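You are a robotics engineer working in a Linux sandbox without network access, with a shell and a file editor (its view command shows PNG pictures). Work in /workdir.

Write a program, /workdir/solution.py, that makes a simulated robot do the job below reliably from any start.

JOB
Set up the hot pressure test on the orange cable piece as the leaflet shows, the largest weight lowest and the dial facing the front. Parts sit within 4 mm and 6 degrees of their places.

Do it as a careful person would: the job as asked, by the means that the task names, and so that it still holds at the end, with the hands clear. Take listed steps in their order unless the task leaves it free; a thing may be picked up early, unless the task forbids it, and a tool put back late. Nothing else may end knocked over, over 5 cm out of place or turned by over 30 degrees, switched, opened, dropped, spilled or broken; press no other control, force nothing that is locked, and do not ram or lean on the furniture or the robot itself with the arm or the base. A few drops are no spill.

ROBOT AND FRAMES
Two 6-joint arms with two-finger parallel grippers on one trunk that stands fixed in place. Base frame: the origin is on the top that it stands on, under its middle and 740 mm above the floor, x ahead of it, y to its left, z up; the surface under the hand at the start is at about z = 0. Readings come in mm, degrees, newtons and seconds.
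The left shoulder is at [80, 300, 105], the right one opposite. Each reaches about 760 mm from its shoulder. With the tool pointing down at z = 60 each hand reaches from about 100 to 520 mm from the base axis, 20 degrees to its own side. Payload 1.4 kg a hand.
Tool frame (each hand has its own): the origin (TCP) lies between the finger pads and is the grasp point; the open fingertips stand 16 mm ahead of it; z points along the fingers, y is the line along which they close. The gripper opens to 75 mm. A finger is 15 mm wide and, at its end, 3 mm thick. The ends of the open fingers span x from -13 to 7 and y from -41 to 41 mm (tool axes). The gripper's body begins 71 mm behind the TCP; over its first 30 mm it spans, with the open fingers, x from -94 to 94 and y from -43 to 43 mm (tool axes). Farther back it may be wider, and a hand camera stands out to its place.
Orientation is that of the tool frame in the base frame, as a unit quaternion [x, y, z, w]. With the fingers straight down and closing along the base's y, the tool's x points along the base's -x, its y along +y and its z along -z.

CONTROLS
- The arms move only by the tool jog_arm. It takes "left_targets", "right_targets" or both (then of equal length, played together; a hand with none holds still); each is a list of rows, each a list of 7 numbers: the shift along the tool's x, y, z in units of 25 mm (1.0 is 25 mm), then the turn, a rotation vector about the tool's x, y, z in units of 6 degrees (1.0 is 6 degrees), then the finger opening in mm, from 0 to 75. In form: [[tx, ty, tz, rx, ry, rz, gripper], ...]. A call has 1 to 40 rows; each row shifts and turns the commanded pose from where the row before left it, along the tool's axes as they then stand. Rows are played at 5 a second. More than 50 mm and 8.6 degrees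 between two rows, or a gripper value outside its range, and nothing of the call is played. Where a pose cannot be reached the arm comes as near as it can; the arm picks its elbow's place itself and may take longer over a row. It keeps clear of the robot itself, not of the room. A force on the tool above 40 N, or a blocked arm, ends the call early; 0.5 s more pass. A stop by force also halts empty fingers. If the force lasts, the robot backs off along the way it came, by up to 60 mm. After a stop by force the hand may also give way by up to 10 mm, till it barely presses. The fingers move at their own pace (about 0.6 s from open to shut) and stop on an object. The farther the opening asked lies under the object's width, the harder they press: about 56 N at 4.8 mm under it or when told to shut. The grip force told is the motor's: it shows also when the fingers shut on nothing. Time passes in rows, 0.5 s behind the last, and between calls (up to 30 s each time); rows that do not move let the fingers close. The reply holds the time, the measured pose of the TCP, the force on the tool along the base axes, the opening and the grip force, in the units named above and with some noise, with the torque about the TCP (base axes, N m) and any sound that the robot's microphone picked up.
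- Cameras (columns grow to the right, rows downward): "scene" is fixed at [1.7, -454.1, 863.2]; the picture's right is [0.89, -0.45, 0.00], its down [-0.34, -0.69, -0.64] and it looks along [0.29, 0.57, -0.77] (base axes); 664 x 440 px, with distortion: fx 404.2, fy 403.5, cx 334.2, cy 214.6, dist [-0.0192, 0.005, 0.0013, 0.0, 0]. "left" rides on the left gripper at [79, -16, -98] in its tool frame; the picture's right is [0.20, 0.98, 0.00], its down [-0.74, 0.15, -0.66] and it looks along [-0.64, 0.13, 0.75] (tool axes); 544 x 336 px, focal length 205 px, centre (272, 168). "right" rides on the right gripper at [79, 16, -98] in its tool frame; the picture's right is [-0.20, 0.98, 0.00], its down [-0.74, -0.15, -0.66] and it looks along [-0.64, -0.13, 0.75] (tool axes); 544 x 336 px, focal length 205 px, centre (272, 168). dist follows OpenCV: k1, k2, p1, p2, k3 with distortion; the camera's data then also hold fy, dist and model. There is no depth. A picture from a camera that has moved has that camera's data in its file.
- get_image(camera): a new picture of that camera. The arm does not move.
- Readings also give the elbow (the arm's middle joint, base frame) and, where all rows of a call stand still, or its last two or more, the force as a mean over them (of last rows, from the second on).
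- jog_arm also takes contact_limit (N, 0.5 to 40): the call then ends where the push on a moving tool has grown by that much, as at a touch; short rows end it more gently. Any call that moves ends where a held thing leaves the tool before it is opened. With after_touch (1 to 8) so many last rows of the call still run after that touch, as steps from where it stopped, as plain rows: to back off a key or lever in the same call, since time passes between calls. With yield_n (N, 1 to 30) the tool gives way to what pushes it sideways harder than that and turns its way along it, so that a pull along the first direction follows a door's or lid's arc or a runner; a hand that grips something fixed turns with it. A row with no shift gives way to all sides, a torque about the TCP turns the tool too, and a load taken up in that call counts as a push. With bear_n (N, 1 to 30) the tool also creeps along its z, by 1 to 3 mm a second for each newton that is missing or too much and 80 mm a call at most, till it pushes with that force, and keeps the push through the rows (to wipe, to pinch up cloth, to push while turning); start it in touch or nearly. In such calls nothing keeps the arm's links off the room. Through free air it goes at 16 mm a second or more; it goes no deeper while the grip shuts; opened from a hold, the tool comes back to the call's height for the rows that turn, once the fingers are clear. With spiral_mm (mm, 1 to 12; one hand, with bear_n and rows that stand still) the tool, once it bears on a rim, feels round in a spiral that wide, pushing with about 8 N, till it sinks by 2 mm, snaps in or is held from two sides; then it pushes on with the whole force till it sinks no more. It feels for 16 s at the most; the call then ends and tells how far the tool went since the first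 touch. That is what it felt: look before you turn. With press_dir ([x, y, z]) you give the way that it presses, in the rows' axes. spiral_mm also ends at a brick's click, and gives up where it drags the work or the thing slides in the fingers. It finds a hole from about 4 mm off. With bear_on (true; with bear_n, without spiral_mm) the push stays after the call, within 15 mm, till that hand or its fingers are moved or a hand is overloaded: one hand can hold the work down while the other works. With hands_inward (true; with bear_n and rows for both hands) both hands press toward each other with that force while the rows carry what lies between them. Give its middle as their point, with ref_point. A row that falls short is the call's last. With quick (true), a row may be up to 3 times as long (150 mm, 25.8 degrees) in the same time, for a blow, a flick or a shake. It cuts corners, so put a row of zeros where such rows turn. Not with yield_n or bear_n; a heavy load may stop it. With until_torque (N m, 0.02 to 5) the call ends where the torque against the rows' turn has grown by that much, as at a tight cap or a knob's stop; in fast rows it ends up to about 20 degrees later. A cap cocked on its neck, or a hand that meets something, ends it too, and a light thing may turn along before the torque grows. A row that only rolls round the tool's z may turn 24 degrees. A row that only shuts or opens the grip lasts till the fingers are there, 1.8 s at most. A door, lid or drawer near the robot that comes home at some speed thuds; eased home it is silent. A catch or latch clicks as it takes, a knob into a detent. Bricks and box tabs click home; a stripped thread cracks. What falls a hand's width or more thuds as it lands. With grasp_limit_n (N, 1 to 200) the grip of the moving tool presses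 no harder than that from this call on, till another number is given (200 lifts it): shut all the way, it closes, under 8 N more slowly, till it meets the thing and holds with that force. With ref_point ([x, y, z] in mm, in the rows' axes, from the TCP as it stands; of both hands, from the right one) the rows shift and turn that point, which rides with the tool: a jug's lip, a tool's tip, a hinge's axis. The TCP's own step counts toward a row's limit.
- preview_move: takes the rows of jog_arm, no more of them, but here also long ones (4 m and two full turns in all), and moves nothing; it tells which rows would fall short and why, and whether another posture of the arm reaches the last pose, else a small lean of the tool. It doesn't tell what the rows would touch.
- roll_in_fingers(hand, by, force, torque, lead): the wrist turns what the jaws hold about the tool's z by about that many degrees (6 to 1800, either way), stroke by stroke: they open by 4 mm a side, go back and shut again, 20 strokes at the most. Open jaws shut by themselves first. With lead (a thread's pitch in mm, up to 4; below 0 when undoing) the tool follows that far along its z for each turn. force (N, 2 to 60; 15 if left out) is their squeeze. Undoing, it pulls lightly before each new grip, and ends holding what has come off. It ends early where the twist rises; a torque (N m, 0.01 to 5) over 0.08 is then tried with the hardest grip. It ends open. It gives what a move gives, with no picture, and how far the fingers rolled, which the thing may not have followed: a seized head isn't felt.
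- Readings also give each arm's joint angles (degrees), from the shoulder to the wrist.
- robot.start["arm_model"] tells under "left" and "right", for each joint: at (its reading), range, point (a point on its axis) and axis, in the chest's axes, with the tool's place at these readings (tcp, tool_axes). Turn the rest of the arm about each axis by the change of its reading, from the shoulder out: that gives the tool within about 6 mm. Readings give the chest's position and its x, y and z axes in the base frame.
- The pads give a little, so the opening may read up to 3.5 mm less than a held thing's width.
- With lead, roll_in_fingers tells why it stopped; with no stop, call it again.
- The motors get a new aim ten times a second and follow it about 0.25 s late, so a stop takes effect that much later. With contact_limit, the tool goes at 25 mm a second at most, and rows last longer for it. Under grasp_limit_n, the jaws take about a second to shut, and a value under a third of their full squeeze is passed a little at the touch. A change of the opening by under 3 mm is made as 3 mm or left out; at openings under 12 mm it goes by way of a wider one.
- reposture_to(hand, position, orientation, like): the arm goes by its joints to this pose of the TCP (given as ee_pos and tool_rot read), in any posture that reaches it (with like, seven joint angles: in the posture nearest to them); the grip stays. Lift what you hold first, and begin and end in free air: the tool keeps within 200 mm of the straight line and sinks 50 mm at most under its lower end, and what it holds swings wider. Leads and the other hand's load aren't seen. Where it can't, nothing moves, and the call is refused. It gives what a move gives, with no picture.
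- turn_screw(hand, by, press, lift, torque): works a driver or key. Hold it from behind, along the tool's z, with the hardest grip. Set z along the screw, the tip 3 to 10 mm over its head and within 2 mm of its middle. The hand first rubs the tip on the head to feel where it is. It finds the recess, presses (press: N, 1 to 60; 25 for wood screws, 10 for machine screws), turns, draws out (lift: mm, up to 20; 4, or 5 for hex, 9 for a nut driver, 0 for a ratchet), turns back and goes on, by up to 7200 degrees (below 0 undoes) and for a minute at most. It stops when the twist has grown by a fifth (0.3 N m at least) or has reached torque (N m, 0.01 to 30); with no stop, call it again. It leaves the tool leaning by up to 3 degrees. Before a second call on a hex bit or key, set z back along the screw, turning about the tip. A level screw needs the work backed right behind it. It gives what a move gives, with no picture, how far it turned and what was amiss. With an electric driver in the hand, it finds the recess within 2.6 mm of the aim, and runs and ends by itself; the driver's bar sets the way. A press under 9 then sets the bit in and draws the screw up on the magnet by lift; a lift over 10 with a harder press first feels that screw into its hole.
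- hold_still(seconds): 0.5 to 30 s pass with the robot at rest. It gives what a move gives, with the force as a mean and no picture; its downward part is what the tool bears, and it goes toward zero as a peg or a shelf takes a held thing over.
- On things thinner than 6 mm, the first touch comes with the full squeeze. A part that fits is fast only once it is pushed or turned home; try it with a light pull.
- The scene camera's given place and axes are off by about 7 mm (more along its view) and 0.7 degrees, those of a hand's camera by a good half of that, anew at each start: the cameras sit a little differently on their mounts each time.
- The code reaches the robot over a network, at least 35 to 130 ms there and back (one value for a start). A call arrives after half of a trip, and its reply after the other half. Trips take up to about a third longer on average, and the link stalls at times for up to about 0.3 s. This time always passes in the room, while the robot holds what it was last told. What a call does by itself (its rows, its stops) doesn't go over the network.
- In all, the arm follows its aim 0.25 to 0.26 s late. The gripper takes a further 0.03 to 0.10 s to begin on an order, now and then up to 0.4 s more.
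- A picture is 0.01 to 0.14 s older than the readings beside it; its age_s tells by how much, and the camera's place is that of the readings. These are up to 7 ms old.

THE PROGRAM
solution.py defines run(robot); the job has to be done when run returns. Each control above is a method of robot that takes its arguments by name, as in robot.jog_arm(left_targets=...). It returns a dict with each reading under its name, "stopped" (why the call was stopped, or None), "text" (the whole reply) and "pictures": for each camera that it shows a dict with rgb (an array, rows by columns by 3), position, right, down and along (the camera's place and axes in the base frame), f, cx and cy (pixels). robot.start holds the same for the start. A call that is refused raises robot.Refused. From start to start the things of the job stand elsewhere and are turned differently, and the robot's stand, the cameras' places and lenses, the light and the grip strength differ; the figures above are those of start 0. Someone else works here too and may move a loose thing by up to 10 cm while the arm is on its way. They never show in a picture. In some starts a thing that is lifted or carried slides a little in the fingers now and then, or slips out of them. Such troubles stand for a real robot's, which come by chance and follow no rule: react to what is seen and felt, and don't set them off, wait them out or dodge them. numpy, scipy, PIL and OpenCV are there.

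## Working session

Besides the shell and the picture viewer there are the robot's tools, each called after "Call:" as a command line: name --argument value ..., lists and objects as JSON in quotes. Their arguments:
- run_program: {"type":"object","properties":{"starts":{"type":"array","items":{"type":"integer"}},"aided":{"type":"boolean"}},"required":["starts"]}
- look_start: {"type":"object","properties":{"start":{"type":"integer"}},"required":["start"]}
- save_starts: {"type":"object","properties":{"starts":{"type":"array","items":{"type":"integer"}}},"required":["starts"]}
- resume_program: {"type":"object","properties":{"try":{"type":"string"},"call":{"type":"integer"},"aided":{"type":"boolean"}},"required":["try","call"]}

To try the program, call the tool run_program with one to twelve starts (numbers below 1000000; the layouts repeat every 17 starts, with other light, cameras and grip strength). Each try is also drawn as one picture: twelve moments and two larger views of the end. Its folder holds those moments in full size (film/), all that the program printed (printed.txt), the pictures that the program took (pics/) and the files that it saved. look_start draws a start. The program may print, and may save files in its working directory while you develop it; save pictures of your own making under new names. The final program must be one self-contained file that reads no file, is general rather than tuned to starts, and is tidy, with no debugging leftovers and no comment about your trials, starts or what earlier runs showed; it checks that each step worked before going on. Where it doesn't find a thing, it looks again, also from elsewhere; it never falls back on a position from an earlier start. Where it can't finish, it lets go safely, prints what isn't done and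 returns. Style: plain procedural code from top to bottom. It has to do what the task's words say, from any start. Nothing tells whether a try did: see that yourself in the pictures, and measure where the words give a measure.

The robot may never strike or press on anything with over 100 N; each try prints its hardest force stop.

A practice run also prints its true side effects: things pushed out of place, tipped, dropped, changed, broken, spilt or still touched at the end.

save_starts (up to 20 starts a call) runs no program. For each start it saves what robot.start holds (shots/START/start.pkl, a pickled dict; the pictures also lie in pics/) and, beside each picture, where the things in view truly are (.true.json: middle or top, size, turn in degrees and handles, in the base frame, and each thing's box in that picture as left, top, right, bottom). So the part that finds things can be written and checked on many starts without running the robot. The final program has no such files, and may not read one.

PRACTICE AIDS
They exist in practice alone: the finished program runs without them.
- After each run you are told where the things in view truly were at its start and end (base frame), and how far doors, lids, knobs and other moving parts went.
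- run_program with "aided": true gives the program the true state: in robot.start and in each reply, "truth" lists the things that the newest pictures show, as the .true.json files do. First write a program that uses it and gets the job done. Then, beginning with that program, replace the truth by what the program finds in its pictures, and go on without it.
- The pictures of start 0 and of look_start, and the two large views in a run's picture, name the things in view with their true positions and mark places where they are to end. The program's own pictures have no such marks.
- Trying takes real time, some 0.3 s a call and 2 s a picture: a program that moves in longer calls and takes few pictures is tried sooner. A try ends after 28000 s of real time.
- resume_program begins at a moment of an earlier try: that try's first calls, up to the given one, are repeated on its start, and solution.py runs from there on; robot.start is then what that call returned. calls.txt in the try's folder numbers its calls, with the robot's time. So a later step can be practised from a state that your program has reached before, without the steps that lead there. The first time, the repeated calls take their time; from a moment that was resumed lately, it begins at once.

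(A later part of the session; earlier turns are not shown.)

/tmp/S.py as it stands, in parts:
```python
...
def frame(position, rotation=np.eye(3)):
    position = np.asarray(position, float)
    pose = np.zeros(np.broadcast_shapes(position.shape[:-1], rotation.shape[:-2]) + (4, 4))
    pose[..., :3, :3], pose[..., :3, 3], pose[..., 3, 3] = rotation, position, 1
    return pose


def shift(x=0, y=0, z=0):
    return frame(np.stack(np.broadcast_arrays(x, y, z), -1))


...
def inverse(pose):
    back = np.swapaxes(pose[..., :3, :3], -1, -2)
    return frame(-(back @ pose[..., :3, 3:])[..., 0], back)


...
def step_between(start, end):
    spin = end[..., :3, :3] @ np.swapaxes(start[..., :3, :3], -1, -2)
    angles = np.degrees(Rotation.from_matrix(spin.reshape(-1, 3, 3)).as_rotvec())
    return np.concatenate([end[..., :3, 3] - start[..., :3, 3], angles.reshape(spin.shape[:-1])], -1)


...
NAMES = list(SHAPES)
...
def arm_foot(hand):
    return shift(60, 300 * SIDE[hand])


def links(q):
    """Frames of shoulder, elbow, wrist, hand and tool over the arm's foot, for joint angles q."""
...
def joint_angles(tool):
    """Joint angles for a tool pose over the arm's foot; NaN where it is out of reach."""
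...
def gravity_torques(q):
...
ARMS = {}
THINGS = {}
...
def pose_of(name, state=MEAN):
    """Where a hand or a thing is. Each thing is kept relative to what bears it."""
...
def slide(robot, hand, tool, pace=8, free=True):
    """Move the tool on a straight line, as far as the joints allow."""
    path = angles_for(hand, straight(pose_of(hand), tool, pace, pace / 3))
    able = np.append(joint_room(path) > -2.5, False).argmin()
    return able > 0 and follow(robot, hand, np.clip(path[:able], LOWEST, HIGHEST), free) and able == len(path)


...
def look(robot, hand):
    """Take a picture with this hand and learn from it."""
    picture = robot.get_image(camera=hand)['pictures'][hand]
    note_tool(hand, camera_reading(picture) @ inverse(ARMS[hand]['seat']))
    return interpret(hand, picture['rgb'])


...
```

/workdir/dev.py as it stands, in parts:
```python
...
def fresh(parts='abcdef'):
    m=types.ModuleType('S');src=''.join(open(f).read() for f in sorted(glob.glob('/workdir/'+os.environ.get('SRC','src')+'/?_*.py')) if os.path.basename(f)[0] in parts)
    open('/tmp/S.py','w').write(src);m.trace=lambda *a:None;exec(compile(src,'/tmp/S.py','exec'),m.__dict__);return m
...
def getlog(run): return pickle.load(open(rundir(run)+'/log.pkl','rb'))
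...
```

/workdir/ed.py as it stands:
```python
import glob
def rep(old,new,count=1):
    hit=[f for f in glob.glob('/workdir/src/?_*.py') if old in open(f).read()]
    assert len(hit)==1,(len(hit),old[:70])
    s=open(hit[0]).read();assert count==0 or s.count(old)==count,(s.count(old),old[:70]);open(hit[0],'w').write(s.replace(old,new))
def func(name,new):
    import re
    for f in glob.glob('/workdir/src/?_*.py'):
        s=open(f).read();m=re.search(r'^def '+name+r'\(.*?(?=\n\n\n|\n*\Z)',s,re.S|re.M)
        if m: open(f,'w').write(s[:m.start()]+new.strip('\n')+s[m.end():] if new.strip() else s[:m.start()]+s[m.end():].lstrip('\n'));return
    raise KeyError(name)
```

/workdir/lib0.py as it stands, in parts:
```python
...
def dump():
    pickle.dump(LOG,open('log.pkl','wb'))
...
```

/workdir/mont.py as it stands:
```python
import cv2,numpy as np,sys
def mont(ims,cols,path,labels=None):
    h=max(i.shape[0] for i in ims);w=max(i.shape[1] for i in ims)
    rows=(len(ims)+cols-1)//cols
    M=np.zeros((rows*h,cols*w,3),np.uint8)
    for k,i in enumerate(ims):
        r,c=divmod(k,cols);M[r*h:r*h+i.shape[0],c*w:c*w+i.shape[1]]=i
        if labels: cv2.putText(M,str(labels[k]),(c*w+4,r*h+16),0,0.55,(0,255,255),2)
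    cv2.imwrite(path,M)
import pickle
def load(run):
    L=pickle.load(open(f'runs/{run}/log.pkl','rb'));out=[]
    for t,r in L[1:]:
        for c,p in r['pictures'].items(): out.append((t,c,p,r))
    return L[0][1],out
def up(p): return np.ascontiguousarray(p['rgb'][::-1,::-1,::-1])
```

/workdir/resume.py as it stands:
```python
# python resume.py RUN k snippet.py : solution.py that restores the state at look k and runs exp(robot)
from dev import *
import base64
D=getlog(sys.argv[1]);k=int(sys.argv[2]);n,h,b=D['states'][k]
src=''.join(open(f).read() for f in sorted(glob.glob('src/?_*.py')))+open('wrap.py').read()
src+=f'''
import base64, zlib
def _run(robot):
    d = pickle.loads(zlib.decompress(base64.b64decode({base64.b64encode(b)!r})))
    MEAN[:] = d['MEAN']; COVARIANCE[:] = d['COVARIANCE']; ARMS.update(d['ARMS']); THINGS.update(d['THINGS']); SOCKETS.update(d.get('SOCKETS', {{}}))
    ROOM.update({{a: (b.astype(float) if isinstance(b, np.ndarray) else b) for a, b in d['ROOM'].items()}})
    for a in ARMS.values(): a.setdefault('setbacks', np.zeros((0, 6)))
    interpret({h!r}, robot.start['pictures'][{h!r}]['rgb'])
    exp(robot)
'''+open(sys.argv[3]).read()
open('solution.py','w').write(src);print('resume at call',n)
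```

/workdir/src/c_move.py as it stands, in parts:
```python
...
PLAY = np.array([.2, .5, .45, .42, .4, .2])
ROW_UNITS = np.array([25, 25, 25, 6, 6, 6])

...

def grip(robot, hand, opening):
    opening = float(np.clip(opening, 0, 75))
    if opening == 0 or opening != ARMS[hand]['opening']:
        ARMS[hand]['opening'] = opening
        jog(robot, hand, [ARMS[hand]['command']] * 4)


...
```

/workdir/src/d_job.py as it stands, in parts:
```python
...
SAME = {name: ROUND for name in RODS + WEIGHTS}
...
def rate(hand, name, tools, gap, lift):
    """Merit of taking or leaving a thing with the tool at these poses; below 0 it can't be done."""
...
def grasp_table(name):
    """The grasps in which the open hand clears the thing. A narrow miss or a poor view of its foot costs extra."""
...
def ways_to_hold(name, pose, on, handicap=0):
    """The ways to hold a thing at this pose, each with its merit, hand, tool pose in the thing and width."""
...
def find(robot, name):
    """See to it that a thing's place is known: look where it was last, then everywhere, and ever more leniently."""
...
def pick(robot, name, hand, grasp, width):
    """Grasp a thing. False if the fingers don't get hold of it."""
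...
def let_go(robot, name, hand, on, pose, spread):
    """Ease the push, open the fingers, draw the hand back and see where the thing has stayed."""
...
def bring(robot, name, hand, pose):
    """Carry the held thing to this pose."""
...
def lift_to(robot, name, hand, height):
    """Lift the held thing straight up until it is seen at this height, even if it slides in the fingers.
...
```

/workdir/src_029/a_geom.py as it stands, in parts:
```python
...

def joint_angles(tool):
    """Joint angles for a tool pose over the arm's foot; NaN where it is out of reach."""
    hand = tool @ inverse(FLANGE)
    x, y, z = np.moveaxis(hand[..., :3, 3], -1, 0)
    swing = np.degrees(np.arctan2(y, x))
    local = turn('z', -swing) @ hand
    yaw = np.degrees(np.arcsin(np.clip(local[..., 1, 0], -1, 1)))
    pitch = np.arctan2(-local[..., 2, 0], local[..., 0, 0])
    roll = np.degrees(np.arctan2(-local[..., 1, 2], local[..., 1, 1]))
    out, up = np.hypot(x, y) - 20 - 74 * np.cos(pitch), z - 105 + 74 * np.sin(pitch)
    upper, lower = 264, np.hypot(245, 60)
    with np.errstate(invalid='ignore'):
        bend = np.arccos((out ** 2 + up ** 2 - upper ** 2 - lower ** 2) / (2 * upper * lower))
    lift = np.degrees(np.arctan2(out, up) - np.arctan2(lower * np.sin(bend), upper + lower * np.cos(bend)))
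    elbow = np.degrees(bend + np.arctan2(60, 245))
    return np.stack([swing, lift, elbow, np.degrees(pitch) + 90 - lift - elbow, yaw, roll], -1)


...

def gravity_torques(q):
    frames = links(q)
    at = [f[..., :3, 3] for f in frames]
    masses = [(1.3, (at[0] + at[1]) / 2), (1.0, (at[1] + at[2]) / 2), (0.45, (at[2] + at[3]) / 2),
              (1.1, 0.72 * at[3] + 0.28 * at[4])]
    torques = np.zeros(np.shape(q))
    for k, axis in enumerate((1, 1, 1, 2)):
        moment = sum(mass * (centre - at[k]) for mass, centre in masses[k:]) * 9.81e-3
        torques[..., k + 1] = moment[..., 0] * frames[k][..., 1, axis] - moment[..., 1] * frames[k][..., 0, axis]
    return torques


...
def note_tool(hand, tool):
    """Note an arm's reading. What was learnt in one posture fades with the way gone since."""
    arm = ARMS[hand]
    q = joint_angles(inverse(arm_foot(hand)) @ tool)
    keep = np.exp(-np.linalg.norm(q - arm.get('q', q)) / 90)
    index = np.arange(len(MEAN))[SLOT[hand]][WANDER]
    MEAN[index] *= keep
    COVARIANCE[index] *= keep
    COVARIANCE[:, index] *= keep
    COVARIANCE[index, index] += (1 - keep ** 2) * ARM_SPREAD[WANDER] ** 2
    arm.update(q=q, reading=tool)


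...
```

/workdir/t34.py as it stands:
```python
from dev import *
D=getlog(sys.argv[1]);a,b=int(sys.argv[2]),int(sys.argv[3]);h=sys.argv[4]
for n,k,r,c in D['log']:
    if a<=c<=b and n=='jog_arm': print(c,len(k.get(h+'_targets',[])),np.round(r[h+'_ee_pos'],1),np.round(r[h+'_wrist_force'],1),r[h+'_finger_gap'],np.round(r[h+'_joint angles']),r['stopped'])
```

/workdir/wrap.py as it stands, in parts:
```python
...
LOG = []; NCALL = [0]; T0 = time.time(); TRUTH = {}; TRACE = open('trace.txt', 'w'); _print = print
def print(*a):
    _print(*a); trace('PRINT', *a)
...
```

Call:
resume_program --try "031_start174" --call 50 --aided true

```text
start 174: the program ran to its end; ended at 183 s after 49 calls; force stops 0; side effects: dent rod0 is still touched; picture: runs/033_start174/film.png
truly, at the start (base frame, mm): guide rod middle [695.0, -137.0, 83.0], turned -166.0 degrees; guide rod middle [647.0, -149.0, 83.0], turned -166.0 degrees; cable test piece middle [133.0, -101.0, 31.0], turned -103.0 degrees; load yoke middle [77.0, 81.0, 37.0], turned 171.0 degrees; large ring weight middle [247.0, 19.0, 6.0], turned -155.0 degrees; medium ring weight middle [342.0, 58.0, 5.0], turned 139.0 degrees; small ring weight middle [146.0, 135.0, 4.0], turned -174.0 degrees; gauge bridge middle [621.0, 105.0, 11.0], turned -73.0 degrees; dent gauge middle [418.0, -156.0, 10.0], turned -59.0 degrees; leaflet middle [366.0, -373.0, 133.0], turned -176.0 degrees; plywood yoke rest middle [219.0, -121.0, 17.0], turned 167.0 degrees; pressure rig base middle [480.0, 0.0, 22.0], turned 180.0 degrees; drilled plywood holder middle [637.0, -151.0, 24.0], turned -166.0 degrees
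truly, at the end (base frame, mm): guide rod middle [697.0, -137.0, 125.0], turned -173.0 degrees; guide rod middle [425.0, 0.0, 91.0], turned -150.0 degrees; cable test piece middle [133.0, -101.0, 31.0], turned -103.0 degrees; load yoke middle [77.0, 81.0, 37.0], turned 171.0 degrees; large ring weight middle [247.0, 19.0, 6.0], turned -155.0 degrees; medium ring weight middle [342.0, 58.0, 5.0], turned 139.0 degrees; small ring weight middle [146.0, 135.0, 4.0], turned -174.0 degrees; gauge bridge middle [621.0, 105.0, 11.0], turned -73.0 degrees; dent gauge middle [418.0, -156.0, 10.0], turned -59.0 degrees; drilled plywood holder middle [637.0, -152.0, 24.0], turned -166.0 degrees; pressure rig base middle [480.0, 0.0, 22.0], turned -180.0 degrees; leaflet middle [366.0, -373.0, 133.0], turned -176.0 degrees
0 [ 699. -136.   83.] [ 0.9 -0.2 -0.3] rod [ 1.9 -1.4 54.5 -0.2 -0.8 -0.1] tool [ 0.6 -0.7 54.5 -0.1 -0.3 -0.2] (array([ 632., -153.,   24.]), -166.0)
   back holder (array([ 638., -152.,   24.]), -166.0)
  r = _umath_linalg.det(a, signature=signature)
Traceback (most recent call last):
  File "solution.py", line 2148, in run
    _run(Logged(robot))
    ~~~~^^^^^^^^^^^^^^^
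  File "solution.py", line 2162, in _run
    exp(robot)
    ~~~^^^^^^^
  File "solution.py", line 2187, in exp
    lift_to(robot,name,hand,origin[2,3]+52)
    ~~~~~~~^^^^^^^^^^^^^^^^^^^^^^^^^^^^^^^^
  File "solution.py", line 1898, in lift_to
    beyond += np.clip(step_between(pose_of(hand), goal), -limit, limit)
                      ~~~~~~~~~~~~^^^^^^^^^^^^^^^^^^^^^
  File "solution.py", line 60, in step_between
    angles = np.degrees(Rotation.from_matrix(spin.reshape(-1, 3, 3)).as_rotvec())
                        ~~~~~~~~~~~~~~~~~~~~^^^^^^^^^^^^^^^^^^^^^^^^
  File "scipy/spatial/transform/_rotation.pyx", line 1159, in scipy.spatial.transform._rotation.Rotation.from_matrix
numpy.linalg.LinAlgError: SVD did not converge
```

```bash
cd /workdir; grep "lift\|lay\|lag\|PRINT\|stray" runs/033_start174/trace.txt | cut -c1-140
```

```text
[14 2s]    lift [ -1.8   0.3 -23.6  -0.8   2.6   0.1] [ 0.7  0.3 -2.6]
[16 3s]    lift [ -1.5  -0.5 -11.8  -0.4   0.8   0.3] [ 8.   3.7 -0.6]
[18 3s]    lift [ 0.7 -1.   2.7 -0.1 -0.4 -0.2] [ 1.3  0.  -2.3]
[19 4s] PRINT 0 [ 699. -136.   83.] [ 0.9 -0.2 -0.3] rod [ 1.9 -1.4 54.5 -0.2 -0.8 -0.1] tool [ 0.6 -0.7 54.5 -0.1 -0.3 -0.2] (array([ 632.,
[19 4s] lay outer rod 22.84 [ 699.3 -136.4    5.5]
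[29 5s]    lag [ 5.7 -0.6 12.1] [2.  0.  0.4]
[30 5s]    lag [6.7 0.7 3.6] [1.3 0.5 0.2]
[31 5s]    lag [4.8 1.2 6.5] [-4.5 -2.2 -0.6]
[32 5s]    lag [4.4 1.6 3.6] [-0.4  0.2  2. ]
[33 5s]    lag [5.  0.9 3.1] [-7.2 -1.4  2. ]
[34 5s]    lag [6.1 0.9 3.2] [-0.3  0.4  2.8]
[38 5s] PRINT    back holder (array([ 638., -152.,   24.]), -166.0)
[49 7s] PRINT Traceback (most recent call last):
    lift_to(robot,name,hand,origin[2,3]+52)
  File "solution.py", line 1898, in lift_to
```

```bash
cd /workdir; export OMP_NUM_THREADS=1; python t34.py 033_start174 43 50 right; python - <<'EOF'
from dev import *
D=getlog('033_start174');print(D['log'][-1][2]['text'][:600])
# how straight did the elbow get in all logged full runs
import collections
lo=[]
for d in sorted(glob.glob('runs/02[4-9]_start*')):
    if not os.path.exists(d+'/log.pkl'): continue
    L=pickle.load(open(d+'/log.pkl','rb'))['log']
    m=min(r[h+'_joint angles'][(3 if len(r[h+'_joint angles'])==7 else 2)] for f,k,r,c in L if f=='jog_arm' for h in('left','right'))
    lo.append((round(m),d[5:]))
print(sorted(lo)[:12])
EOF
```

```text
43 4 [ 704.7 -144.6   78. ] [-5.7 -2.2  0.6] 31.9 [ 19.  60.   0.  42.  24. 119.  20.] None
44 2 [ 705.8 -143.1   78.3] [-2.  -0.5  0.8] 31.9 [ 20.  61.   0.  40.  25. 119.  20.] None
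45 2 [ 703.7 -144.2   72.1] [1.7 0.3 0.5] 31.9 [ 19.  61.   0.  42.  25. 119.  20.] None
47 2 [ 705.2 -144.6   74.9] [-3.3 -1.3 -0.2] 31.9 [ 19.  62.   0.  39.  26. 119.  20.] None
48 4 [ 705.4 -144.6   74.9] [-4.3 -1.4 -0.1] 10.8 [ 19.  62.   0.  39.  26. 119.  20.] None
49 6 [ 704.4 -144.3  117.4] [ 0.5 -0.2  0.5] 10.8 [ 19.  68.   0.  16.  42. 119.  20.] None
time_s: 182.4
left_ee_pos: [258.5, 299.8, 264.6]
left_tool_rot: [-0.001, 0.97, -0.002, 0.243]
left_wrist_force: [-0.2, 0.1, 0.1]
left_torque: [0.02, 0.0, 0.01]
left_finger_gap: 75.0
left_gripper_force: 0.1
left_joint angles: [-0.2, -22.3, 0.0, 90.1, 84.1, 89.7, 0.0]
left_elbow: [-20.0, 300.0, 349.1]
right_ee_pos: [704.4, -144.3, 117.4]
right_tool_rot: [0.119, 0.866, -0.063, 0.482]
right_wrist_force: [0.5, -0.2, 0.5]
right_torque: [0.01, -0.03, -0.02]
right_finger_gap: 10.8
right_gripper_force: 57.8
right_joint angles: [19.4, 68.1, 0.0, 16.3, 42.5, 118.9, 20.3]
right_elbow: [310.0, -212.0, 203.
[(18, '027_start123'), (21, '024_start99'), (21, '026_start123'), (22, '028_start140'), (23, '025_start114'), (26, '025_start106'), (27, '029_start148'), (28, '029_start157'), (29, '024_start97'), (29, '028_start133'), (31, '028_start132'), (33, '026_start122')]
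```

```bash
cd /workdir; export OMP_NUM_THREADS=1; cat > e.py <<'EOF'
from ed import *
rep('''def joint_angles(tool):
    """Joint angles for a tool pose over the arm's foot; NaN where it is out of reach."""''','''def joint_angles(tool, reached=False):
    """Joint angles for a tool pose over the arm's foot; NaN where it is out of reach, unless the arm has got there."""''')
rep('''    with np.errstate(invalid='ignore'):
        bend = np.arccos((out ** 2 + up ** 2 - upper ** 2 - lower ** 2) / (2 * upper * lower))
''','''    cosine = (out ** 2 + up ** 2 - upper ** 2 - lower ** 2) / (2 * upper * lower)
    bend = np.where(reached | (np.abs(cosine) < 1), np.arccos(np.clip(cosine, -1, 1)), np.nan)
''')
rep("q = joint_angles(inverse(arm_foot(hand)) @ tool)\n    keep","q = joint_angles(inverse(arm_foot(hand)) @ tool, reached=True)\n    keep")
EOF
python e.py; python resume.py 031_start174 18 x_lift.py
```

```text
resume at call 50
```

Call:
resume_program --try "031_start174" --call 50 --aided true

```text
start 174: the program ran to its end; ended at 185 s after 53 calls; force stops 0; side effects: dent rod0 is still touched; picture: runs/034_start174/film.png
truly, at the start (base frame, mm): guide rod middle [695.0, -137.0, 83.0], turned -166.0 degrees; guide rod middle [647.0, -149.0, 83.0], turned -166.0 degrees; cable test piece middle [133.0, -101.0, 31.0], turned -103.0 degrees; load yoke middle [77.0, 81.0, 37.0], turned 171.0 degrees; large ring weight middle [247.0, 19.0, 6.0], turned -155.0 degrees; medium ring weight middle [342.0, 58.0, 5.0], turned 139.0 degrees; small ring weight middle [146.0, 135.0, 4.0], turned -174.0 degrees; gauge bridge middle [621.0, 105.0, 11.0], turned -73.0 degrees; dent gauge middle [418.0, -156.0, 10.0], turned -59.0 degrees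; leaflet middle [366.0, -373.0, 133.0], turned -176.0 degrees; plywood yoke rest middle [219.0, -121.0, 17.0], turned 167.0 degrees; pressure rig base middle [480.0, 0.0, 22.0], turned 180.0 degrees; drilled plywood holder middle [637.0, -151.0, 24.0], turned -166.0 degrees
truly, at the end (base frame, mm): guide rod middle [701.0, -137.0, 132.0], turned -176.0 degrees; guide rod middle [425.0, 0.0, 91.0], turned -150.0 degrees; cable test piece middle [133.0, -101.0, 31.0], turned -103.0 degrees; load yoke middle [77.0, 81.0, 37.0], turned 171.0 degrees; large ring weight middle [247.0, 19.0, 6.0], turned -155.0 degrees; medium ring weight middle [342.0, 58.0, 5.0], turned 139.0 degrees; small ring weight middle [146.0, 135.0, 4.0], turned -174.0 degrees; gauge bridge middle [621.0, 105.0, 11.0], turned -73.0 degrees; dent gauge middle [418.0, -156.0, 10.0], turned -59.0 degrees; drilled plywood holder middle [643.0, -151.0, 24.0], turned -166.0 degrees; pressure rig base middle [480.0, 0.0, 22.0], turned -180.0 degrees; leaflet middle [366.0, -373.0, 133.0], turned -176.0 degrees
0 [ 699. -136.   82.] [ 0.9 -0.2 -0.3] rod [ 4.6  0.4 59.  -0.1 -1.4 -0. ] tool [ 2.6  0.9 58.9  0.1 -0.7 -0. ] (array([ 632., -153.,   24.]), -166.0)
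   back right (array([ 643., -151.,   24.]), -166.0)
lost
```

```bash
cd /workdir; grep " lift\|lay\|PRINT\|stray" runs/034_start174/trace.txt | cut -c1-140
```

```text
[12 3s]    lift [ -1.8   0.8 -21.4  -0.8   2.3   0.3] [-1.7 -0.3 -3.4]
[14 4s]    lift [ -1.5  -0.7 -13.2  -0.2   1.1  -0.1] [ 2.8  1.3 -1.8]
[16 4s]    lift [ 2.7  0.8  7.   0.3 -0.8 -0.1] [ 0.4  0.2 -2.3]
[17 5s] PRINT 0 [ 699. -136.   82.] [ 0.9 -0.2 -0.3] rod [ 4.6  0.4 59.  -0.1 -1.4 -0. ] tool [ 2.6  0.9 58.9  0.1 -0.7 -0. ] (array([ 632.,
[17 5s] lay outer rod 22.73 [ 699.2 -136.7    5.4]
[29 6s]    lift [-0.8 -1.1 -3.4 -0.4  0.9 -0.1] [-2.8 -1.7 -2.9]
[30 6s] lay outer rod 13.78 [ 699.2 -136.7    5.4]
[40 7s]    lift [ 1.1 -0.2  1.6 -0.2  0.1 -0.1] [-2.5 -1.1 -1.5]
[41 8s] lay outer rod 4.87 [ 699.2 -136.7    5.4]
[52 9s]    lift [ 0.7 -0.9 -0.4 -0.4  0.3 -0. ] [ 2.9  1.4 -3.1]
[53 9s] PRINT    back right (array([ 643., -151.,   24.]), -166.0)
[53 9s] PRINT lost
```

```bash
cd /workdir; export OMP_NUM_THREADS=1; cat > x_lift.py <<'EOF'
def holder_truth():
    for n,k,r,c in LOG[::-1]:
        for t in r.get('truth') or []:
            if 'holder' in t['name']: return np.round(t['centre'],1), round(t['yaw'],1)
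def exp(robot):
    import os
    rng=np.random.default_rng(int.from_bytes(os.urandom(4),'big'))
    name,hand='outer rod','right'
    ways=[w for w in ways_to_hold(name,pose_of(name),'holder') if w['hand']==hand and w['merit']>35]
    pose=pose_of(name)
    opts=[s@g for s in SAME[name] for g,w,c in grasp_table(name)]
    m=rate(hand,name,pose@np.array(opts),32,52)
    ks=np.flatnonzero(m>12);g=opts[rng.choice(ks)]
    if not pick(robot,name,hand,g,12): print('no pick');return
    origin=pose_of(name);t0=pose_of(hand)
    lift_to(robot,name,hand,origin[2,3]+52)
    print(len(ks),np.round(t0[:3,3]),np.round(t0[:3,2],2),ARMS[hand]['q'],'rod',step_between(origin,pose_of(name)),'tool',step_between(t0,pose_of(hand)),holder_truth())
    bring(robot,name,hand,shift(z=24)@frame([535,0,42],pose_of(name)[:3,:3]))
EOF
python resume.py 031_start174 18 x_lift.py; ls t*.py | tr '\n' ' '; ls runs | awk -F_start '{print $2%17, $0}' | grep " 02[89]_" | sort -n | awk '!s[$1]++{print $2}' | tr '\n' ' '
```

```text
resume at call 50
t1.py t10.py t11.py t12.py t13.py t14.py t15.py t16.py t17.py t18.py t19.py t2.py t20.py t21.py t22.py t23.py t24.py t25.py t26.py t27.py t28.py t29.py t3.py t30.py t31.py t32.py t33.py t34.py t35.py t36.py t37.py t38.py t39.py t4.py t40.py t41.py t5.py t6.py t60.py t61.py t7.py t8.py t9.py 028_start136 029_start137 029_start138 029_start139 028_start140 028_start141 029_start142 029_start143 028_start127 028_start128 028_start129 028_start130 028_start131 028_start132 028_start133 028_start134 028_start135 
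```

Call:
resume_program --try "031_start174" --call 50 --aided true

```text
start 174: the program ran to its end; ended at 145 s after 21 calls; force stops 0; side effects: dent rod0 is still touched; picture: runs/035_start174/film.png
truly, at the start (base frame, mm): guide rod middle [695.0, -137.0, 83.0], turned -166.0 degrees; guide rod middle [647.0, -149.0, 83.0], turned -166.0 degrees; cable test piece middle [133.0, -101.0, 31.0], turned -103.0 degrees; load yoke middle [77.0, 81.0, 37.0], turned 171.0 degrees; large ring weight middle [247.0, 19.0, 6.0], turned -155.0 degrees; medium ring weight middle [342.0, 58.0, 5.0], turned 139.0 degrees; small ring weight middle [146.0, 135.0, 4.0], turned -174.0 degrees; gauge bridge middle [621.0, 105.0, 11.0], turned -73.0 degrees; dent gauge middle [418.0, -156.0, 10.0], turned -59.0 degrees; leaflet middle [366.0, -373.0, 133.0], turned -176.0 degrees; plywood yoke rest middle [219.0, -121.0, 17.0], turned 167.0 degrees; pressure rig base middle [480.0, 0.0, 22.0], turned 180.0 degrees; drilled plywood holder middle [637.0, -151.0, 24.0], turned -166.0 degrees
truly, at the end (base frame, mm): guide rod middle [523.0, -4.0, 129.0], turned -165.0 degrees; guide rod middle [425.0, 0.0, 91.0], turned -150.0 degrees; cable test piece middle [133.0, -101.0, 31.0], turned -103.0 degrees; load yoke middle [77.0, 81.0, 37.0], turned 171.0 degrees; large ring weight middle [247.0, 19.0, 6.0], turned -155.0 degrees; medium ring weight middle [342.0, 58.0, 5.0], turned 139.0 degrees; small ring weight middle [146.0, 135.0, 4.0], turned -174.0 degrees; gauge bridge middle [621.0, 105.0, 11.0], turned -73.0 degrees; dent gauge middle [418.0, -156.0, 10.0], turned -59.0 degrees; pressure rig base middle [480.0, 0.0, 22.0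], turned -180.0 degrees; drilled plywood holder middle [632.0, -153.0, 24.0], turned -166.0 degrees; plywood yoke rest middle [219.0, -121.0, 17.0], turned 167.0 degrees; leaflet middle [366.0, -373.0, 133.0], turned -176.0 degrees
29 [ 689. -138.  111.] [ 0.8  0.2 -0.5] [13.3 48.7 46.4 26.2  2.3 -0. ] rod [ 2.  -0.5 53.6 -0.2 -0.8 -0.1] tool [ 0.2  1.  53.3 -0.2 -0.3  0.2] (array([ 632., -153.,   24.]), -166.0)
```

Call:
resume_program --try "031_start174" --call 50 --aided true

```text
start 174: the program ran to its end; ended at 144 s after 20 calls; force stops 0; side effects: dent rod0 is still touched; picture: runs/036_start174/film.png
truly, at the start (base frame, mm): guide rod middle [695.0, -137.0, 83.0], turned -166.0 degrees; guide rod middle [647.0, -149.0, 83.0], turned -166.0 degrees; cable test piece middle [133.0, -101.0, 31.0], turned -103.0 degrees; load yoke middle [77.0, 81.0, 37.0], turned 171.0 degrees; large ring weight middle [247.0, 19.0, 6.0], turned -155.0 degrees; medium ring weight middle [342.0, 58.0, 5.0], turned 139.0 degrees; small ring weight middle [146.0, 135.0, 4.0], turned -174.0 degrees; gauge bridge middle [621.0, 105.0, 11.0], turned -73.0 degrees; dent gauge middle [418.0, -156.0, 10.0], turned -59.0 degrees; leaflet middle [366.0, -373.0, 133.0], turned -176.0 degrees; plywood yoke rest middle [219.0, -121.0, 17.0], turned 167.0 degrees; pressure rig base middle [480.0, 0.0, 22.0], turned 180.0 degrees; drilled plywood holder middle [637.0, -151.0, 24.0], turned -166.0 degrees
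truly, at the end (base frame, mm): guide rod middle [528.0, 1.0, 127.0], turned -165.0 degrees; guide rod middle [425.0, 0.0, 91.0], turned -150.0 degrees; load yoke middle [77.0, 81.0, 37.0], turned 171.0 degrees; large ring weight middle [247.0, 19.0, 6.0], turned -155.0 degrees; medium ring weight middle [342.0, 58.0, 5.0], turned 139.0 degrees; small ring weight middle [146.0, 135.0, 4.0], turned -174.0 degrees; gauge bridge middle [621.0, 105.0, 11.0], turned -73.0 degrees; dent gauge middle [418.0, -156.0, 10.0], turned -59.0 degrees; pressure rig base middle [480.0, 0.0, 22.0], turned -180.0 degrees; drilled plywood holder middle [632.0, -153.0, 24.0], turned -166.0 degrees; plywood yoke rest middle [219.0, -121.0, 17.0], turned 167.0 degrees; leaflet middle [366.0, -373.0, 133.0], turned -176.0 degrees
29 [ 691. -134.  109.] [ 0.9 -0.2 -0.3] [ 21.2  50.3  50.9  16.1 -33.4  15. ] rod [-0.8 -2.  46.9 -0.9  0.1  0.2] tool [-0.5 -0.1 46.5 -0.6  0.6  0.2] (array([ 632., -153.,   24.]), -166.0)
```

Call:
resume_program --try "031_start174" --call 50 --aided true

```text
start 174: the program ran to its end; ended at 138 s after 18 calls; force stops 0; side effects: dent rod0 is still touched; picture: runs/037_start174/film.png
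truly, at the start (base frame, mm): guide rod middle [695.0, -137.0, 83.0], turned -166.0 degrees; guide rod middle [647.0, -149.0, 83.0], turned -166.0 degrees; cable test piece middle [133.0, -101.0, 31.0], turned -103.0 degrees; load yoke middle [77.0, 81.0, 37.0], turned 171.0 degrees; large ring weight middle [247.0, 19.0, 6.0], turned -155.0 degrees; medium ring weight middle [342.0, 58.0, 5.0], turned 139.0 degrees; small ring weight middle [146.0, 135.0, 4.0], turned -174.0 degrees; gauge bridge middle [621.0, 105.0, 11.0], turned -73.0 degrees; dent gauge middle [418.0, -156.0, 10.0], turned -59.0 degrees; leaflet middle [366.0, -373.0, 133.0], turned -176.0 degrees; plywood yoke rest middle [219.0, -121.0, 17.0], turned 167.0 degrees; pressure rig base middle [480.0, 0.0, 22.0], turned 180.0 degrees; drilled plywood holder middle [637.0, -151.0, 24.0], turned -166.0 degrees
truly, at the end (base frame, mm): guide rod middle [691.0, -139.0, 92.0], turned -165.0 degrees; guide rod middle [425.0, 0.0, 91.0], turned -150.0 degrees; cable test piece middle [133.0, -101.0, 31.0], turned -103.0 degrees; load yoke middle [77.0, 81.0, 37.0], turned 171.0 degrees; large ring weight middle [247.0, 19.0, 6.0], turned -155.0 degrees; medium ring weight middle [342.0, 58.0, 5.0], turned 139.0 degrees; small ring weight middle [146.0, 135.0, 4.0], turned -174.0 degrees; gauge bridge middle [621.0, 105.0, 11.0], turned -73.0 degrees; dent gauge middle [418.0, -156.0, 10.0], turned -59.0 degrees; drilled plywood holder middle [627.0, -153.0, 36.0], turned -167.0 degrees; pressure rig base middle [480.0, 0.0, 22.0], turned -180.0 degrees; leaflet middle [366.0, -373.0, 133.0], turned -176.0 degrees
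29 [ 700. -136.  107.] [ 0.9 -0.3 -0.2] [ 21.3  49.9  65.8  -6.4 -34.9   9.2] rod [-5.8 -3.8 53.4 -1.9  3.   0.2] tool [-1.6 -1.3 11.8 -1.   4.6  0.2] (array([ 627., -153.,   36.]), -167.0)
```

```bash
cd /workdir; export OMP_NUM_THREADS=1; grep -v "^\[.*pick" runs/037_start174/trace.txt | cut -c1-150; cat > t62.py <<'EOF'
from dev import *
S=fresh();R=[]
for d in sorted(glob.glob('runs/02[5689]_start*')):
    if not os.path.exists(d+'/log.pkl'): continue
    D=pickle.load(open(d+'/log.pkl','rb'));prev={};pq={}
    for n,h,b in D['states']:
        s=pickle.loads(zlib.decompress(b));a=s['ARMS'][h]
        for name,t in s['THINGS'].items():
            if t['on']==h and prev.get(name)!=h and h in pq:
                q=a['q'];qc=S.joint_angles(S.inverse(S.arm_foot(h))@a['command'])
                lead=np.clip(S.LEAD*(qc-pq[h]),-S.PLAY,S.PLAY)
                fr=S.links(q);tcp=fr[4][:3,3];tq=np.zeros(6)
                for k,ax in enumerate((1,1,1,2)):
                    m=(tcp-fr[k][:3,3])*1e-3;tq[k+1]=m[0]*fr[k][1,ax]-m[1]*fr[k][0,ax]
                R.append((name,prev.get(name),q-qc+lead,tq))
        prev={k:t['on'] for k,t in s['THINGS'].items()};pq[h]=a['q']
pickle.dump(R,open('lifts.pkl','wb'))
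for name in S.NAMES[3:]:
    E=np.array([r[2] for r in R if r[0]==name and r[1]!='base' and np.isfinite(r[2]).all()]);T=np.array([r[3] for r in R if r[0]==name and r[1]!='base' and np.isfinite(r[2]).all()])
    if len(E)<5: continue
    print(name,len(E),'median err',np.median(E,0),'lever',np.median(T,0))
    for j in (1,2,3,4):
        A=np.c_[T[:,j],np.ones(len(T))];w=np.ones(len(T))
        for _ in range(10):
            c=np.linalg.lstsq(A*w[:,None],E[:,j]*w,rcond=None)[0];w=1/np.sqrt(1+((E[:,j]-A@c)/.3)**2)
        print('    joint',j,c,'res %.2f'%np.median(np.abs(E[:,j]-A@c)),'range',T[:,j].min().round(2),T[:,j].max().round(2))
EOF
python t62.py
```

```text
[0 1s]    look 0 r bas+79/225 hol+98/122 bri+92/71 gau+98/17 out+78/54 inn+77/104
[3 2s]    look 1 r hol+99/93 out+86/109
[11 3s]    look 2 r hol+94/138 out+95/164
[14 3s] gap 10.8 12
[15 3s]    lift [ -5.   -0.7 -47.3  -1.5   5.7   0.1] [-1.   0.8 -6.9]
[16 4s]    look 3 r hol-40/131 out+87/76
[17 4s]    lift [ -1.4  -1.  -39.5  -0.9   4.5   0.1] [-0.7 -1.1 -6. ]
[18 4s]       strayed outer rod [ 0.  0. 36.] 56.45 36.37 0.92
[18 5s]    look 4 r hol-0/119 out+92/68
[18 5s] PRINT 29 [ 700. -136.  107.] [ 0.9 -0.3 -0.2] [ 21.3  49.9  65.8  -6.4 -34.9   9.2] rod [-5.8 -3.8 53.4 -1.9  3.   0.2] tool [-1.6 -1.3 11.8 -
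[18 5s] end
bridge 54 median err [-0.03  0.25  0.15  0.2   0.02 -0.03] lever [0.   0.36 0.29 0.04 0.01 0.  ]
    joint 1 [ 1.13 -0.08] res 0.16 range 0.07 0.57
    joint 2 [ 2.53 -0.49] res 0.24 range 0.04 0.36
    joint 3 [ 5.86 -0.01] res 0.24 range -0.17 0.13
    joint 4 [0.88 0.04] res 0.10 range -0.07 0.07
cable 48 median err [ 0.01  0.04  0.27  0.34 -0.04  0.02] lever [ 0.    0.31  0.35  0.12 -0.    0.  ]
    joint 1 [ 2.84 -0.81] res 0.17 range 0.23 0.6
    joint 2 [ 1.5  -0.24] res 0.14 range 0.13 0.4
    joint 3 [ 4.3  -0.06] res 0.19 range -0.11 0.15
    joint 4 [ 1.67 -0.02] res 0.10 range -0.08 0.06
yoke 69 median err [ 0.02  0.48  0.44  0.82 -0.    0.01] lever [ 0.    0.29  0.3   0.06 -0.    0.  ]
    joint 1 [ 1.81 -0.08] res 0.23 range 0.11 0.51
    joint 2 [ 2.2  -0.17] res 0.21 range 0.09 0.38
    joint 3 [12.91 -0.02] res 0.20 range -0.15 0.15
    joint 4 [5.1  0.04] res 0.15 range -0.11 0.12
large weight 51 median err [ 0.01  0.36  0.37  0.12 -0.08 -0.01] lever [0.   0.29 0.27 0.02 0.   0.  ]
    joint 1 [ 2.29 -0.32] res 0.31 range 0.08 0.51
    joint 2 [1.68 0.01] res 0.22 range 0.05 0.3
    joint 3 [13.38 -0.05] res 0.26 range -0.16 0.05
    joint 4 [ 5.42 -0.11] res 0.12 range -0.06 0.13
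medium weight 52 median err [ 0.09  0.43  0.09  0.2  -0.02  0.05] lever [0.   0.35 0.26 0.01 0.   0.  ]
    joint 1 [ 2.67 -0.37] res 0.17 range 0.09 0.45
    joint 2 [ 0.32 -0.02] res 0.27 range 0.09 0.36
    joint 3 [6.4  0.12] res 0.18 range -0.13 0.13
    joint 4 [-1.5  -0.04] res 0.07 range -0.02 0.04
small weight 47 median err [ 0.01  0.12  0.21  0.11 -0.01 -0.03] lever [0.   0.22 0.28 0.03 0.   0.  ]
    joint 1 [ 1.67 -0.37] res 0.23 range 0.1 0.53
    joint 2 [-0.39  0.33] res 0.25 range 0.06 0.34
    joint 3 [1.36 0.04] res 0.27 range -0.15 0.11
    joint 4 [-1.62 -0.05] res 0.12 range -0.04 0.07
gauge 63 median err [-0.02  0.35  0.18 -0.12 -0.04 -0.04] lever [ 0.    0.31  0.22 -0.03 -0.02  0.  ]
    joint 1 [ 1.91 -0.25] res 0.26 range 0.12 0.58
    joint 2 [ 3.24 -0.55] res 0.24 range 0.09 0.35
    joint 3 [6.48 0.02] res 0.23 range -0.14 0.12
    joint 4 [ 2.05 -0.02] res 0.10 range -0.13 0.11
outer rod 48 median err [-0.02  0.13  0.5   0.06 -0.   -0.06] lever [0.   0.34 0.28 0.03 0.   0.  ]
    joint 1 [ 1.39 -0.34] res 0.17 range 0.22 0.64
    joint 2 [ 3.26 -0.48] res 0.31 range 0.24 0.43
    joint 3 [0.92 0.03] res 0.20 range -0.01 0.18
    joint 4 [ 3.98 -0.04] res 0.10 range -0.0 0.07
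inner rod 48 median err [-0.02  0.26  0.28  0.2  -0.02  0.01] lever [ 0.    0.34  0.28  0.03 -0.01  0.  ]
    joint 1 [0.6  0.02] res 0.14 range 0.21 0.59
    joint 2 [ 4.5  -0.98] res 0.23 range 0.24 0.4
    joint 3 [1.04 0.16] res 0.20 range -0.0 0.15
    joint 4 [2.11 0.03] res 0.09 range -0.09 0.01
```

```bash
cd /workdir; export OMP_NUM_THREADS=1; cat > e.py <<'EOF'
from ed import *
rep("def gravity_torques(q):","def gravity_torques(q, load=0):")
rep("(1.1, 0.72 * at[3] + 0.28 * at[4])]","(1.1, 0.72 * at[3] + 0.28 * at[4]), (load, at[4])]")
rep('''ROW_UNITS = np.array(''','''# How far each joint yields per N m.
GIVE = np.array([0, 1, 1, 6, 3, 0])
ROW_UNITS = np.array(''')
rep('''def grip(robot, hand, opening):''','''def brace(hand, load):
    """Have the next move take up a load of so many kg at once, so that the soft joints don't sag under it."""
    q = joint_angles(inverse(arm_foot(hand)) @ ARMS[hand]['command'], reached=True)
    ARMS[hand]['command'] = arm_foot(hand) @ links(q + GIVE * (gravity_torques(q, load) - gravity_torques(q)))[-1]


def grip(robot, hand, opening):''')
EOF
python e.py
cat > x_lift.py <<'EOF'
def holder_truth():
    for n,k,r,c in LOG[::-1]:
        for t in r.get('truth') or []:
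            if 'holder' in t['name']: return np.round(t['centre']), round(t['yaw'],1)
def exp(robot):
    import os
    rng=np.random.default_rng(int.from_bytes(os.urandom(4),'big'))
    name,hand='outer rod','right'
    opts=np.array([s@g for s in SAME[name] for g,w,c in grasp_table(name)])
    for trial in range(18):
        if not find(robot,name) or THINGS[name]['on']!='holder': print('lost');break
        ARMS[hand]['setbacks']=np.zeros((0,6));pose=pose_of(name)
        if trial%3==0:
            m=rate(hand,name,pose@opts,32,52)
            ks=np.flatnonzero((m>12)&((pose@opts)[:,2,2]>-0.4));g=opts[rng.choice(ks)]
        if not pick(robot,name,hand,g,12): print('no pick');continue
        origin=pose_of(name);t0=pose_of(hand);load=(0,0.13,0.2)[trial%3]
        brace(hand,load)
        slide(robot,hand,shift(z=32)@t0,free=False);d=step_between(t0,pose_of(hand));f=ARMS[hand]['force']
        look(robot,hand)
        print(trial,load,np.round(ARMS[hand]['q']),'tool',d,f,holder_truth())
        brace(hand,-load)
        slide(robot,hand,shift(z=-4)@t0,free=False)
        let_go(robot,name,hand,'holder',origin,[1,1,1,1,1,1])
EOF
python resume.py 031_start174 18 x_lift.py
```

```text
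resume at call 50
```

Call:
resume_program --try "031_start174" --call 50 --aided true

```text
start 174: the program ran to its end; ended at 532 s after 304 calls; force stops 0; side effects: none; picture: runs/038_start174/film.png
truly, at the start (base frame, mm): guide rod middle [695.0, -137.0, 83.0], turned -166.0 degrees; guide rod middle [647.0, -149.0, 83.0], turned -166.0 degrees; cable test piece middle [133.0, -101.0, 31.0], turned -103.0 degrees; load yoke middle [77.0, 81.0, 37.0], turned 171.0 degrees; large ring weight middle [247.0, 19.0, 6.0], turned -155.0 degrees; medium ring weight middle [342.0, 58.0, 5.0], turned 139.0 degrees; small ring weight middle [146.0, 135.0, 4.0], turned -174.0 degrees; gauge bridge middle [621.0, 105.0, 11.0], turned -73.0 degrees; dent gauge middle [418.0, -156.0, 10.0], turned -59.0 degrees; leaflet middle [366.0, -373.0, 133.0], turned -176.0 degrees; plywood yoke rest middle [219.0, -121.0, 17.0], turned 167.0 degrees; pressure rig base middle [480.0, 0.0, 22.0], turned 180.0 degrees; drilled plywood holder middle [637.0, -151.0, 24.0], turned -166.0 degrees
truly, at the end (base frame, mm): guide rod middle [684.0, -150.0, 83.0], turned 179.0 degrees; guide rod middle [425.0, 0.0, 91.0], turned -150.0 degrees; cable test piece middle [133.0, -101.0, 31.0], turned -103.0 degrees; load yoke middle [77.0, 81.0, 37.0], turned 171.0 degrees; large ring weight middle [247.0, 19.0, 6.0], turned -155.0 degrees; medium ring weight middle [342.0, 58.0, 5.0], turned 139.0 degrees; small ring weight middle [146.0, 135.0, 4.0], turned -174.0 degrees; gauge bridge middle [621.0, 105.0, 11.0], turned -73.0 degrees; dent gauge middle [418.0, -156.0, 10.0], turned -59.0 degrees; drilled plywood holder middle [624.0, -159.0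, 24.0], turned -171.0 degrees; pressure rig base middle [480.0, 0.0, 22.0], turned -180.0 degrees; leaflet middle [366.0, -373.0, 133.0], turned -176.0 degrees; plywood yoke rest middle [219.0, -121.0, 17.0], turned 167.0 degrees
0 0 [ 21.  50.  57.  11. -33.  16.] tool [-1.2  0.8 17.5 -0.5  1.7  0.2] [-1.1 -0.4 -2.6] (array([ 633., -153.,   24.]), -165.0)
1 0.13 [ 21.  49.  58.  10. -33.  15.] tool [-0.5  1.  26.2 -0.2  0.4  0.2] [-2.3 -1.3 -3.4] (array([ 635., -153.,   24.]), -166.0)
2 0.2 [ 21.  47.  60.   8. -34.  15.] tool [-0.6 -0.4 37.3  0.4 -1.   0.1] [-0.6  0.4 -3.5] (array([ 635., -153.,   24.]), -166.0)
3 0 [ 21.  49.  62.   8. -34.  15.] tool [-1.9  0.1 12.4 -0.7  2.1  0.1] [ 0.9  0.3 -3.6] (array([ 626., -156.,   24.]), -166.0)
4 0.13 [ 22.  47.  62.   7. -34.  15.] tool [-0.5  1.2 27.7 -0.1  0.2  0.2] [ 0.2  0.4 -2.5] (array([ 630., -156.,   24.]), -167.0)
5 0.2 [ 21.  46.  64.   5. -34.  15.] tool [-0.8  0.4 34.5  0.2 -0.8  0.1] [ 0.6  0.  -3.3] (array([ 630., -156.,   24.]), -167.0)
6 0 [ 24.  58.  41.  27. -50.  27.] tool [-0.8 -0.1 22.4 -0.1  1.2  0.2] [ 2.9  2.1 -0.7] (array([ 623., -157.,   24.]), -167.0)
7 0.13 [ 24.  58.  40.  26. -50.  28.] tool [-0.   0.5 22.  -0.   0.3  0.1] [-0.8 -0.9 -2.2] (array([ 626., -158.,   24.]), -167.0)
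8 0.2 [ 24.  56.  43.  24. -49.  27.] tool [ 0.3  1.5 26.7  0.1 -0.4  0.1] [-1.3  0.4 -1.9] (array([ 627., -157.,   24.]), -167.0)
9 0 [ 20.  51.  64.   4. -32.  15.] tool [-4.1  0.4  3.2 -0.4  2.8  0.1] [ 1.1  0.3 -4.7] (array([ 622., -157.,   24.]), -168.0)
10 0.13 [ 20.  50.  61.   4. -32.  15.] tool [ 1.8  0.6 33.3  0.3 -0.9  0.1] [ 3.5  0.9 -3. ] (array([ 630., -156.,   24.]), -168.0)
11 0.2 [ 20.  51.  60.   5. -33.  15.] tool [ 0.3  0.4 34.1  0.2 -0.6  0. ] [-0.7  0.  -3. ] (array([ 632., -155.,   24.]), -169.0)
12 0 [ 22.  47.  74. -12. -36.  10.] tool [-2.4  0.6  2.5 -0.8  3.3  0.2] [ 0.7  0.1 -4. ] (array([ 627., -156.,   24.]), -169.0)
13 0.13 [ 22.  45.  74. -13. -37.   9.] tool [-0.2  0.  27.7 -0.1  0.2  0. ] [-0.4  0.5 -1.8] (array([ 631., -157.,   24.]), -170.0)
14 0.2 [ 22.  44.  75. -14. -37.   9.] tool [-0.  -0.1 34.4  0.4 -1.   0.1] [-0.7  0.6 -2.6] (array([ 631., -157.,   24.]), -170.0)
15 0 [ 22.  46.  77. -15. -37.   9.] tool [-2.9 -0.4  2.7 -0.8  3.3  0.4] [-2.6 -0.6 -3.4] (array([ 624., -158.,   24.]), -170.0)
16 0.13 [ 22.  44.  77. -17. -37.   9.] tool [-1.1 -0.3 29.7  0.   0.1  0.1] [-0.6  0.7 -2.9] (array([ 627., -159.,   24.]), -171.0)
17 0.2 [ 22.  43.  78. -18. -38.   8.] tool [-0.9 -0.4 35.9  0.3 -0.7  0.3] [-0.5  0.7 -2.3] (array([ 626., -159.,   24.]), -171.0)
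```

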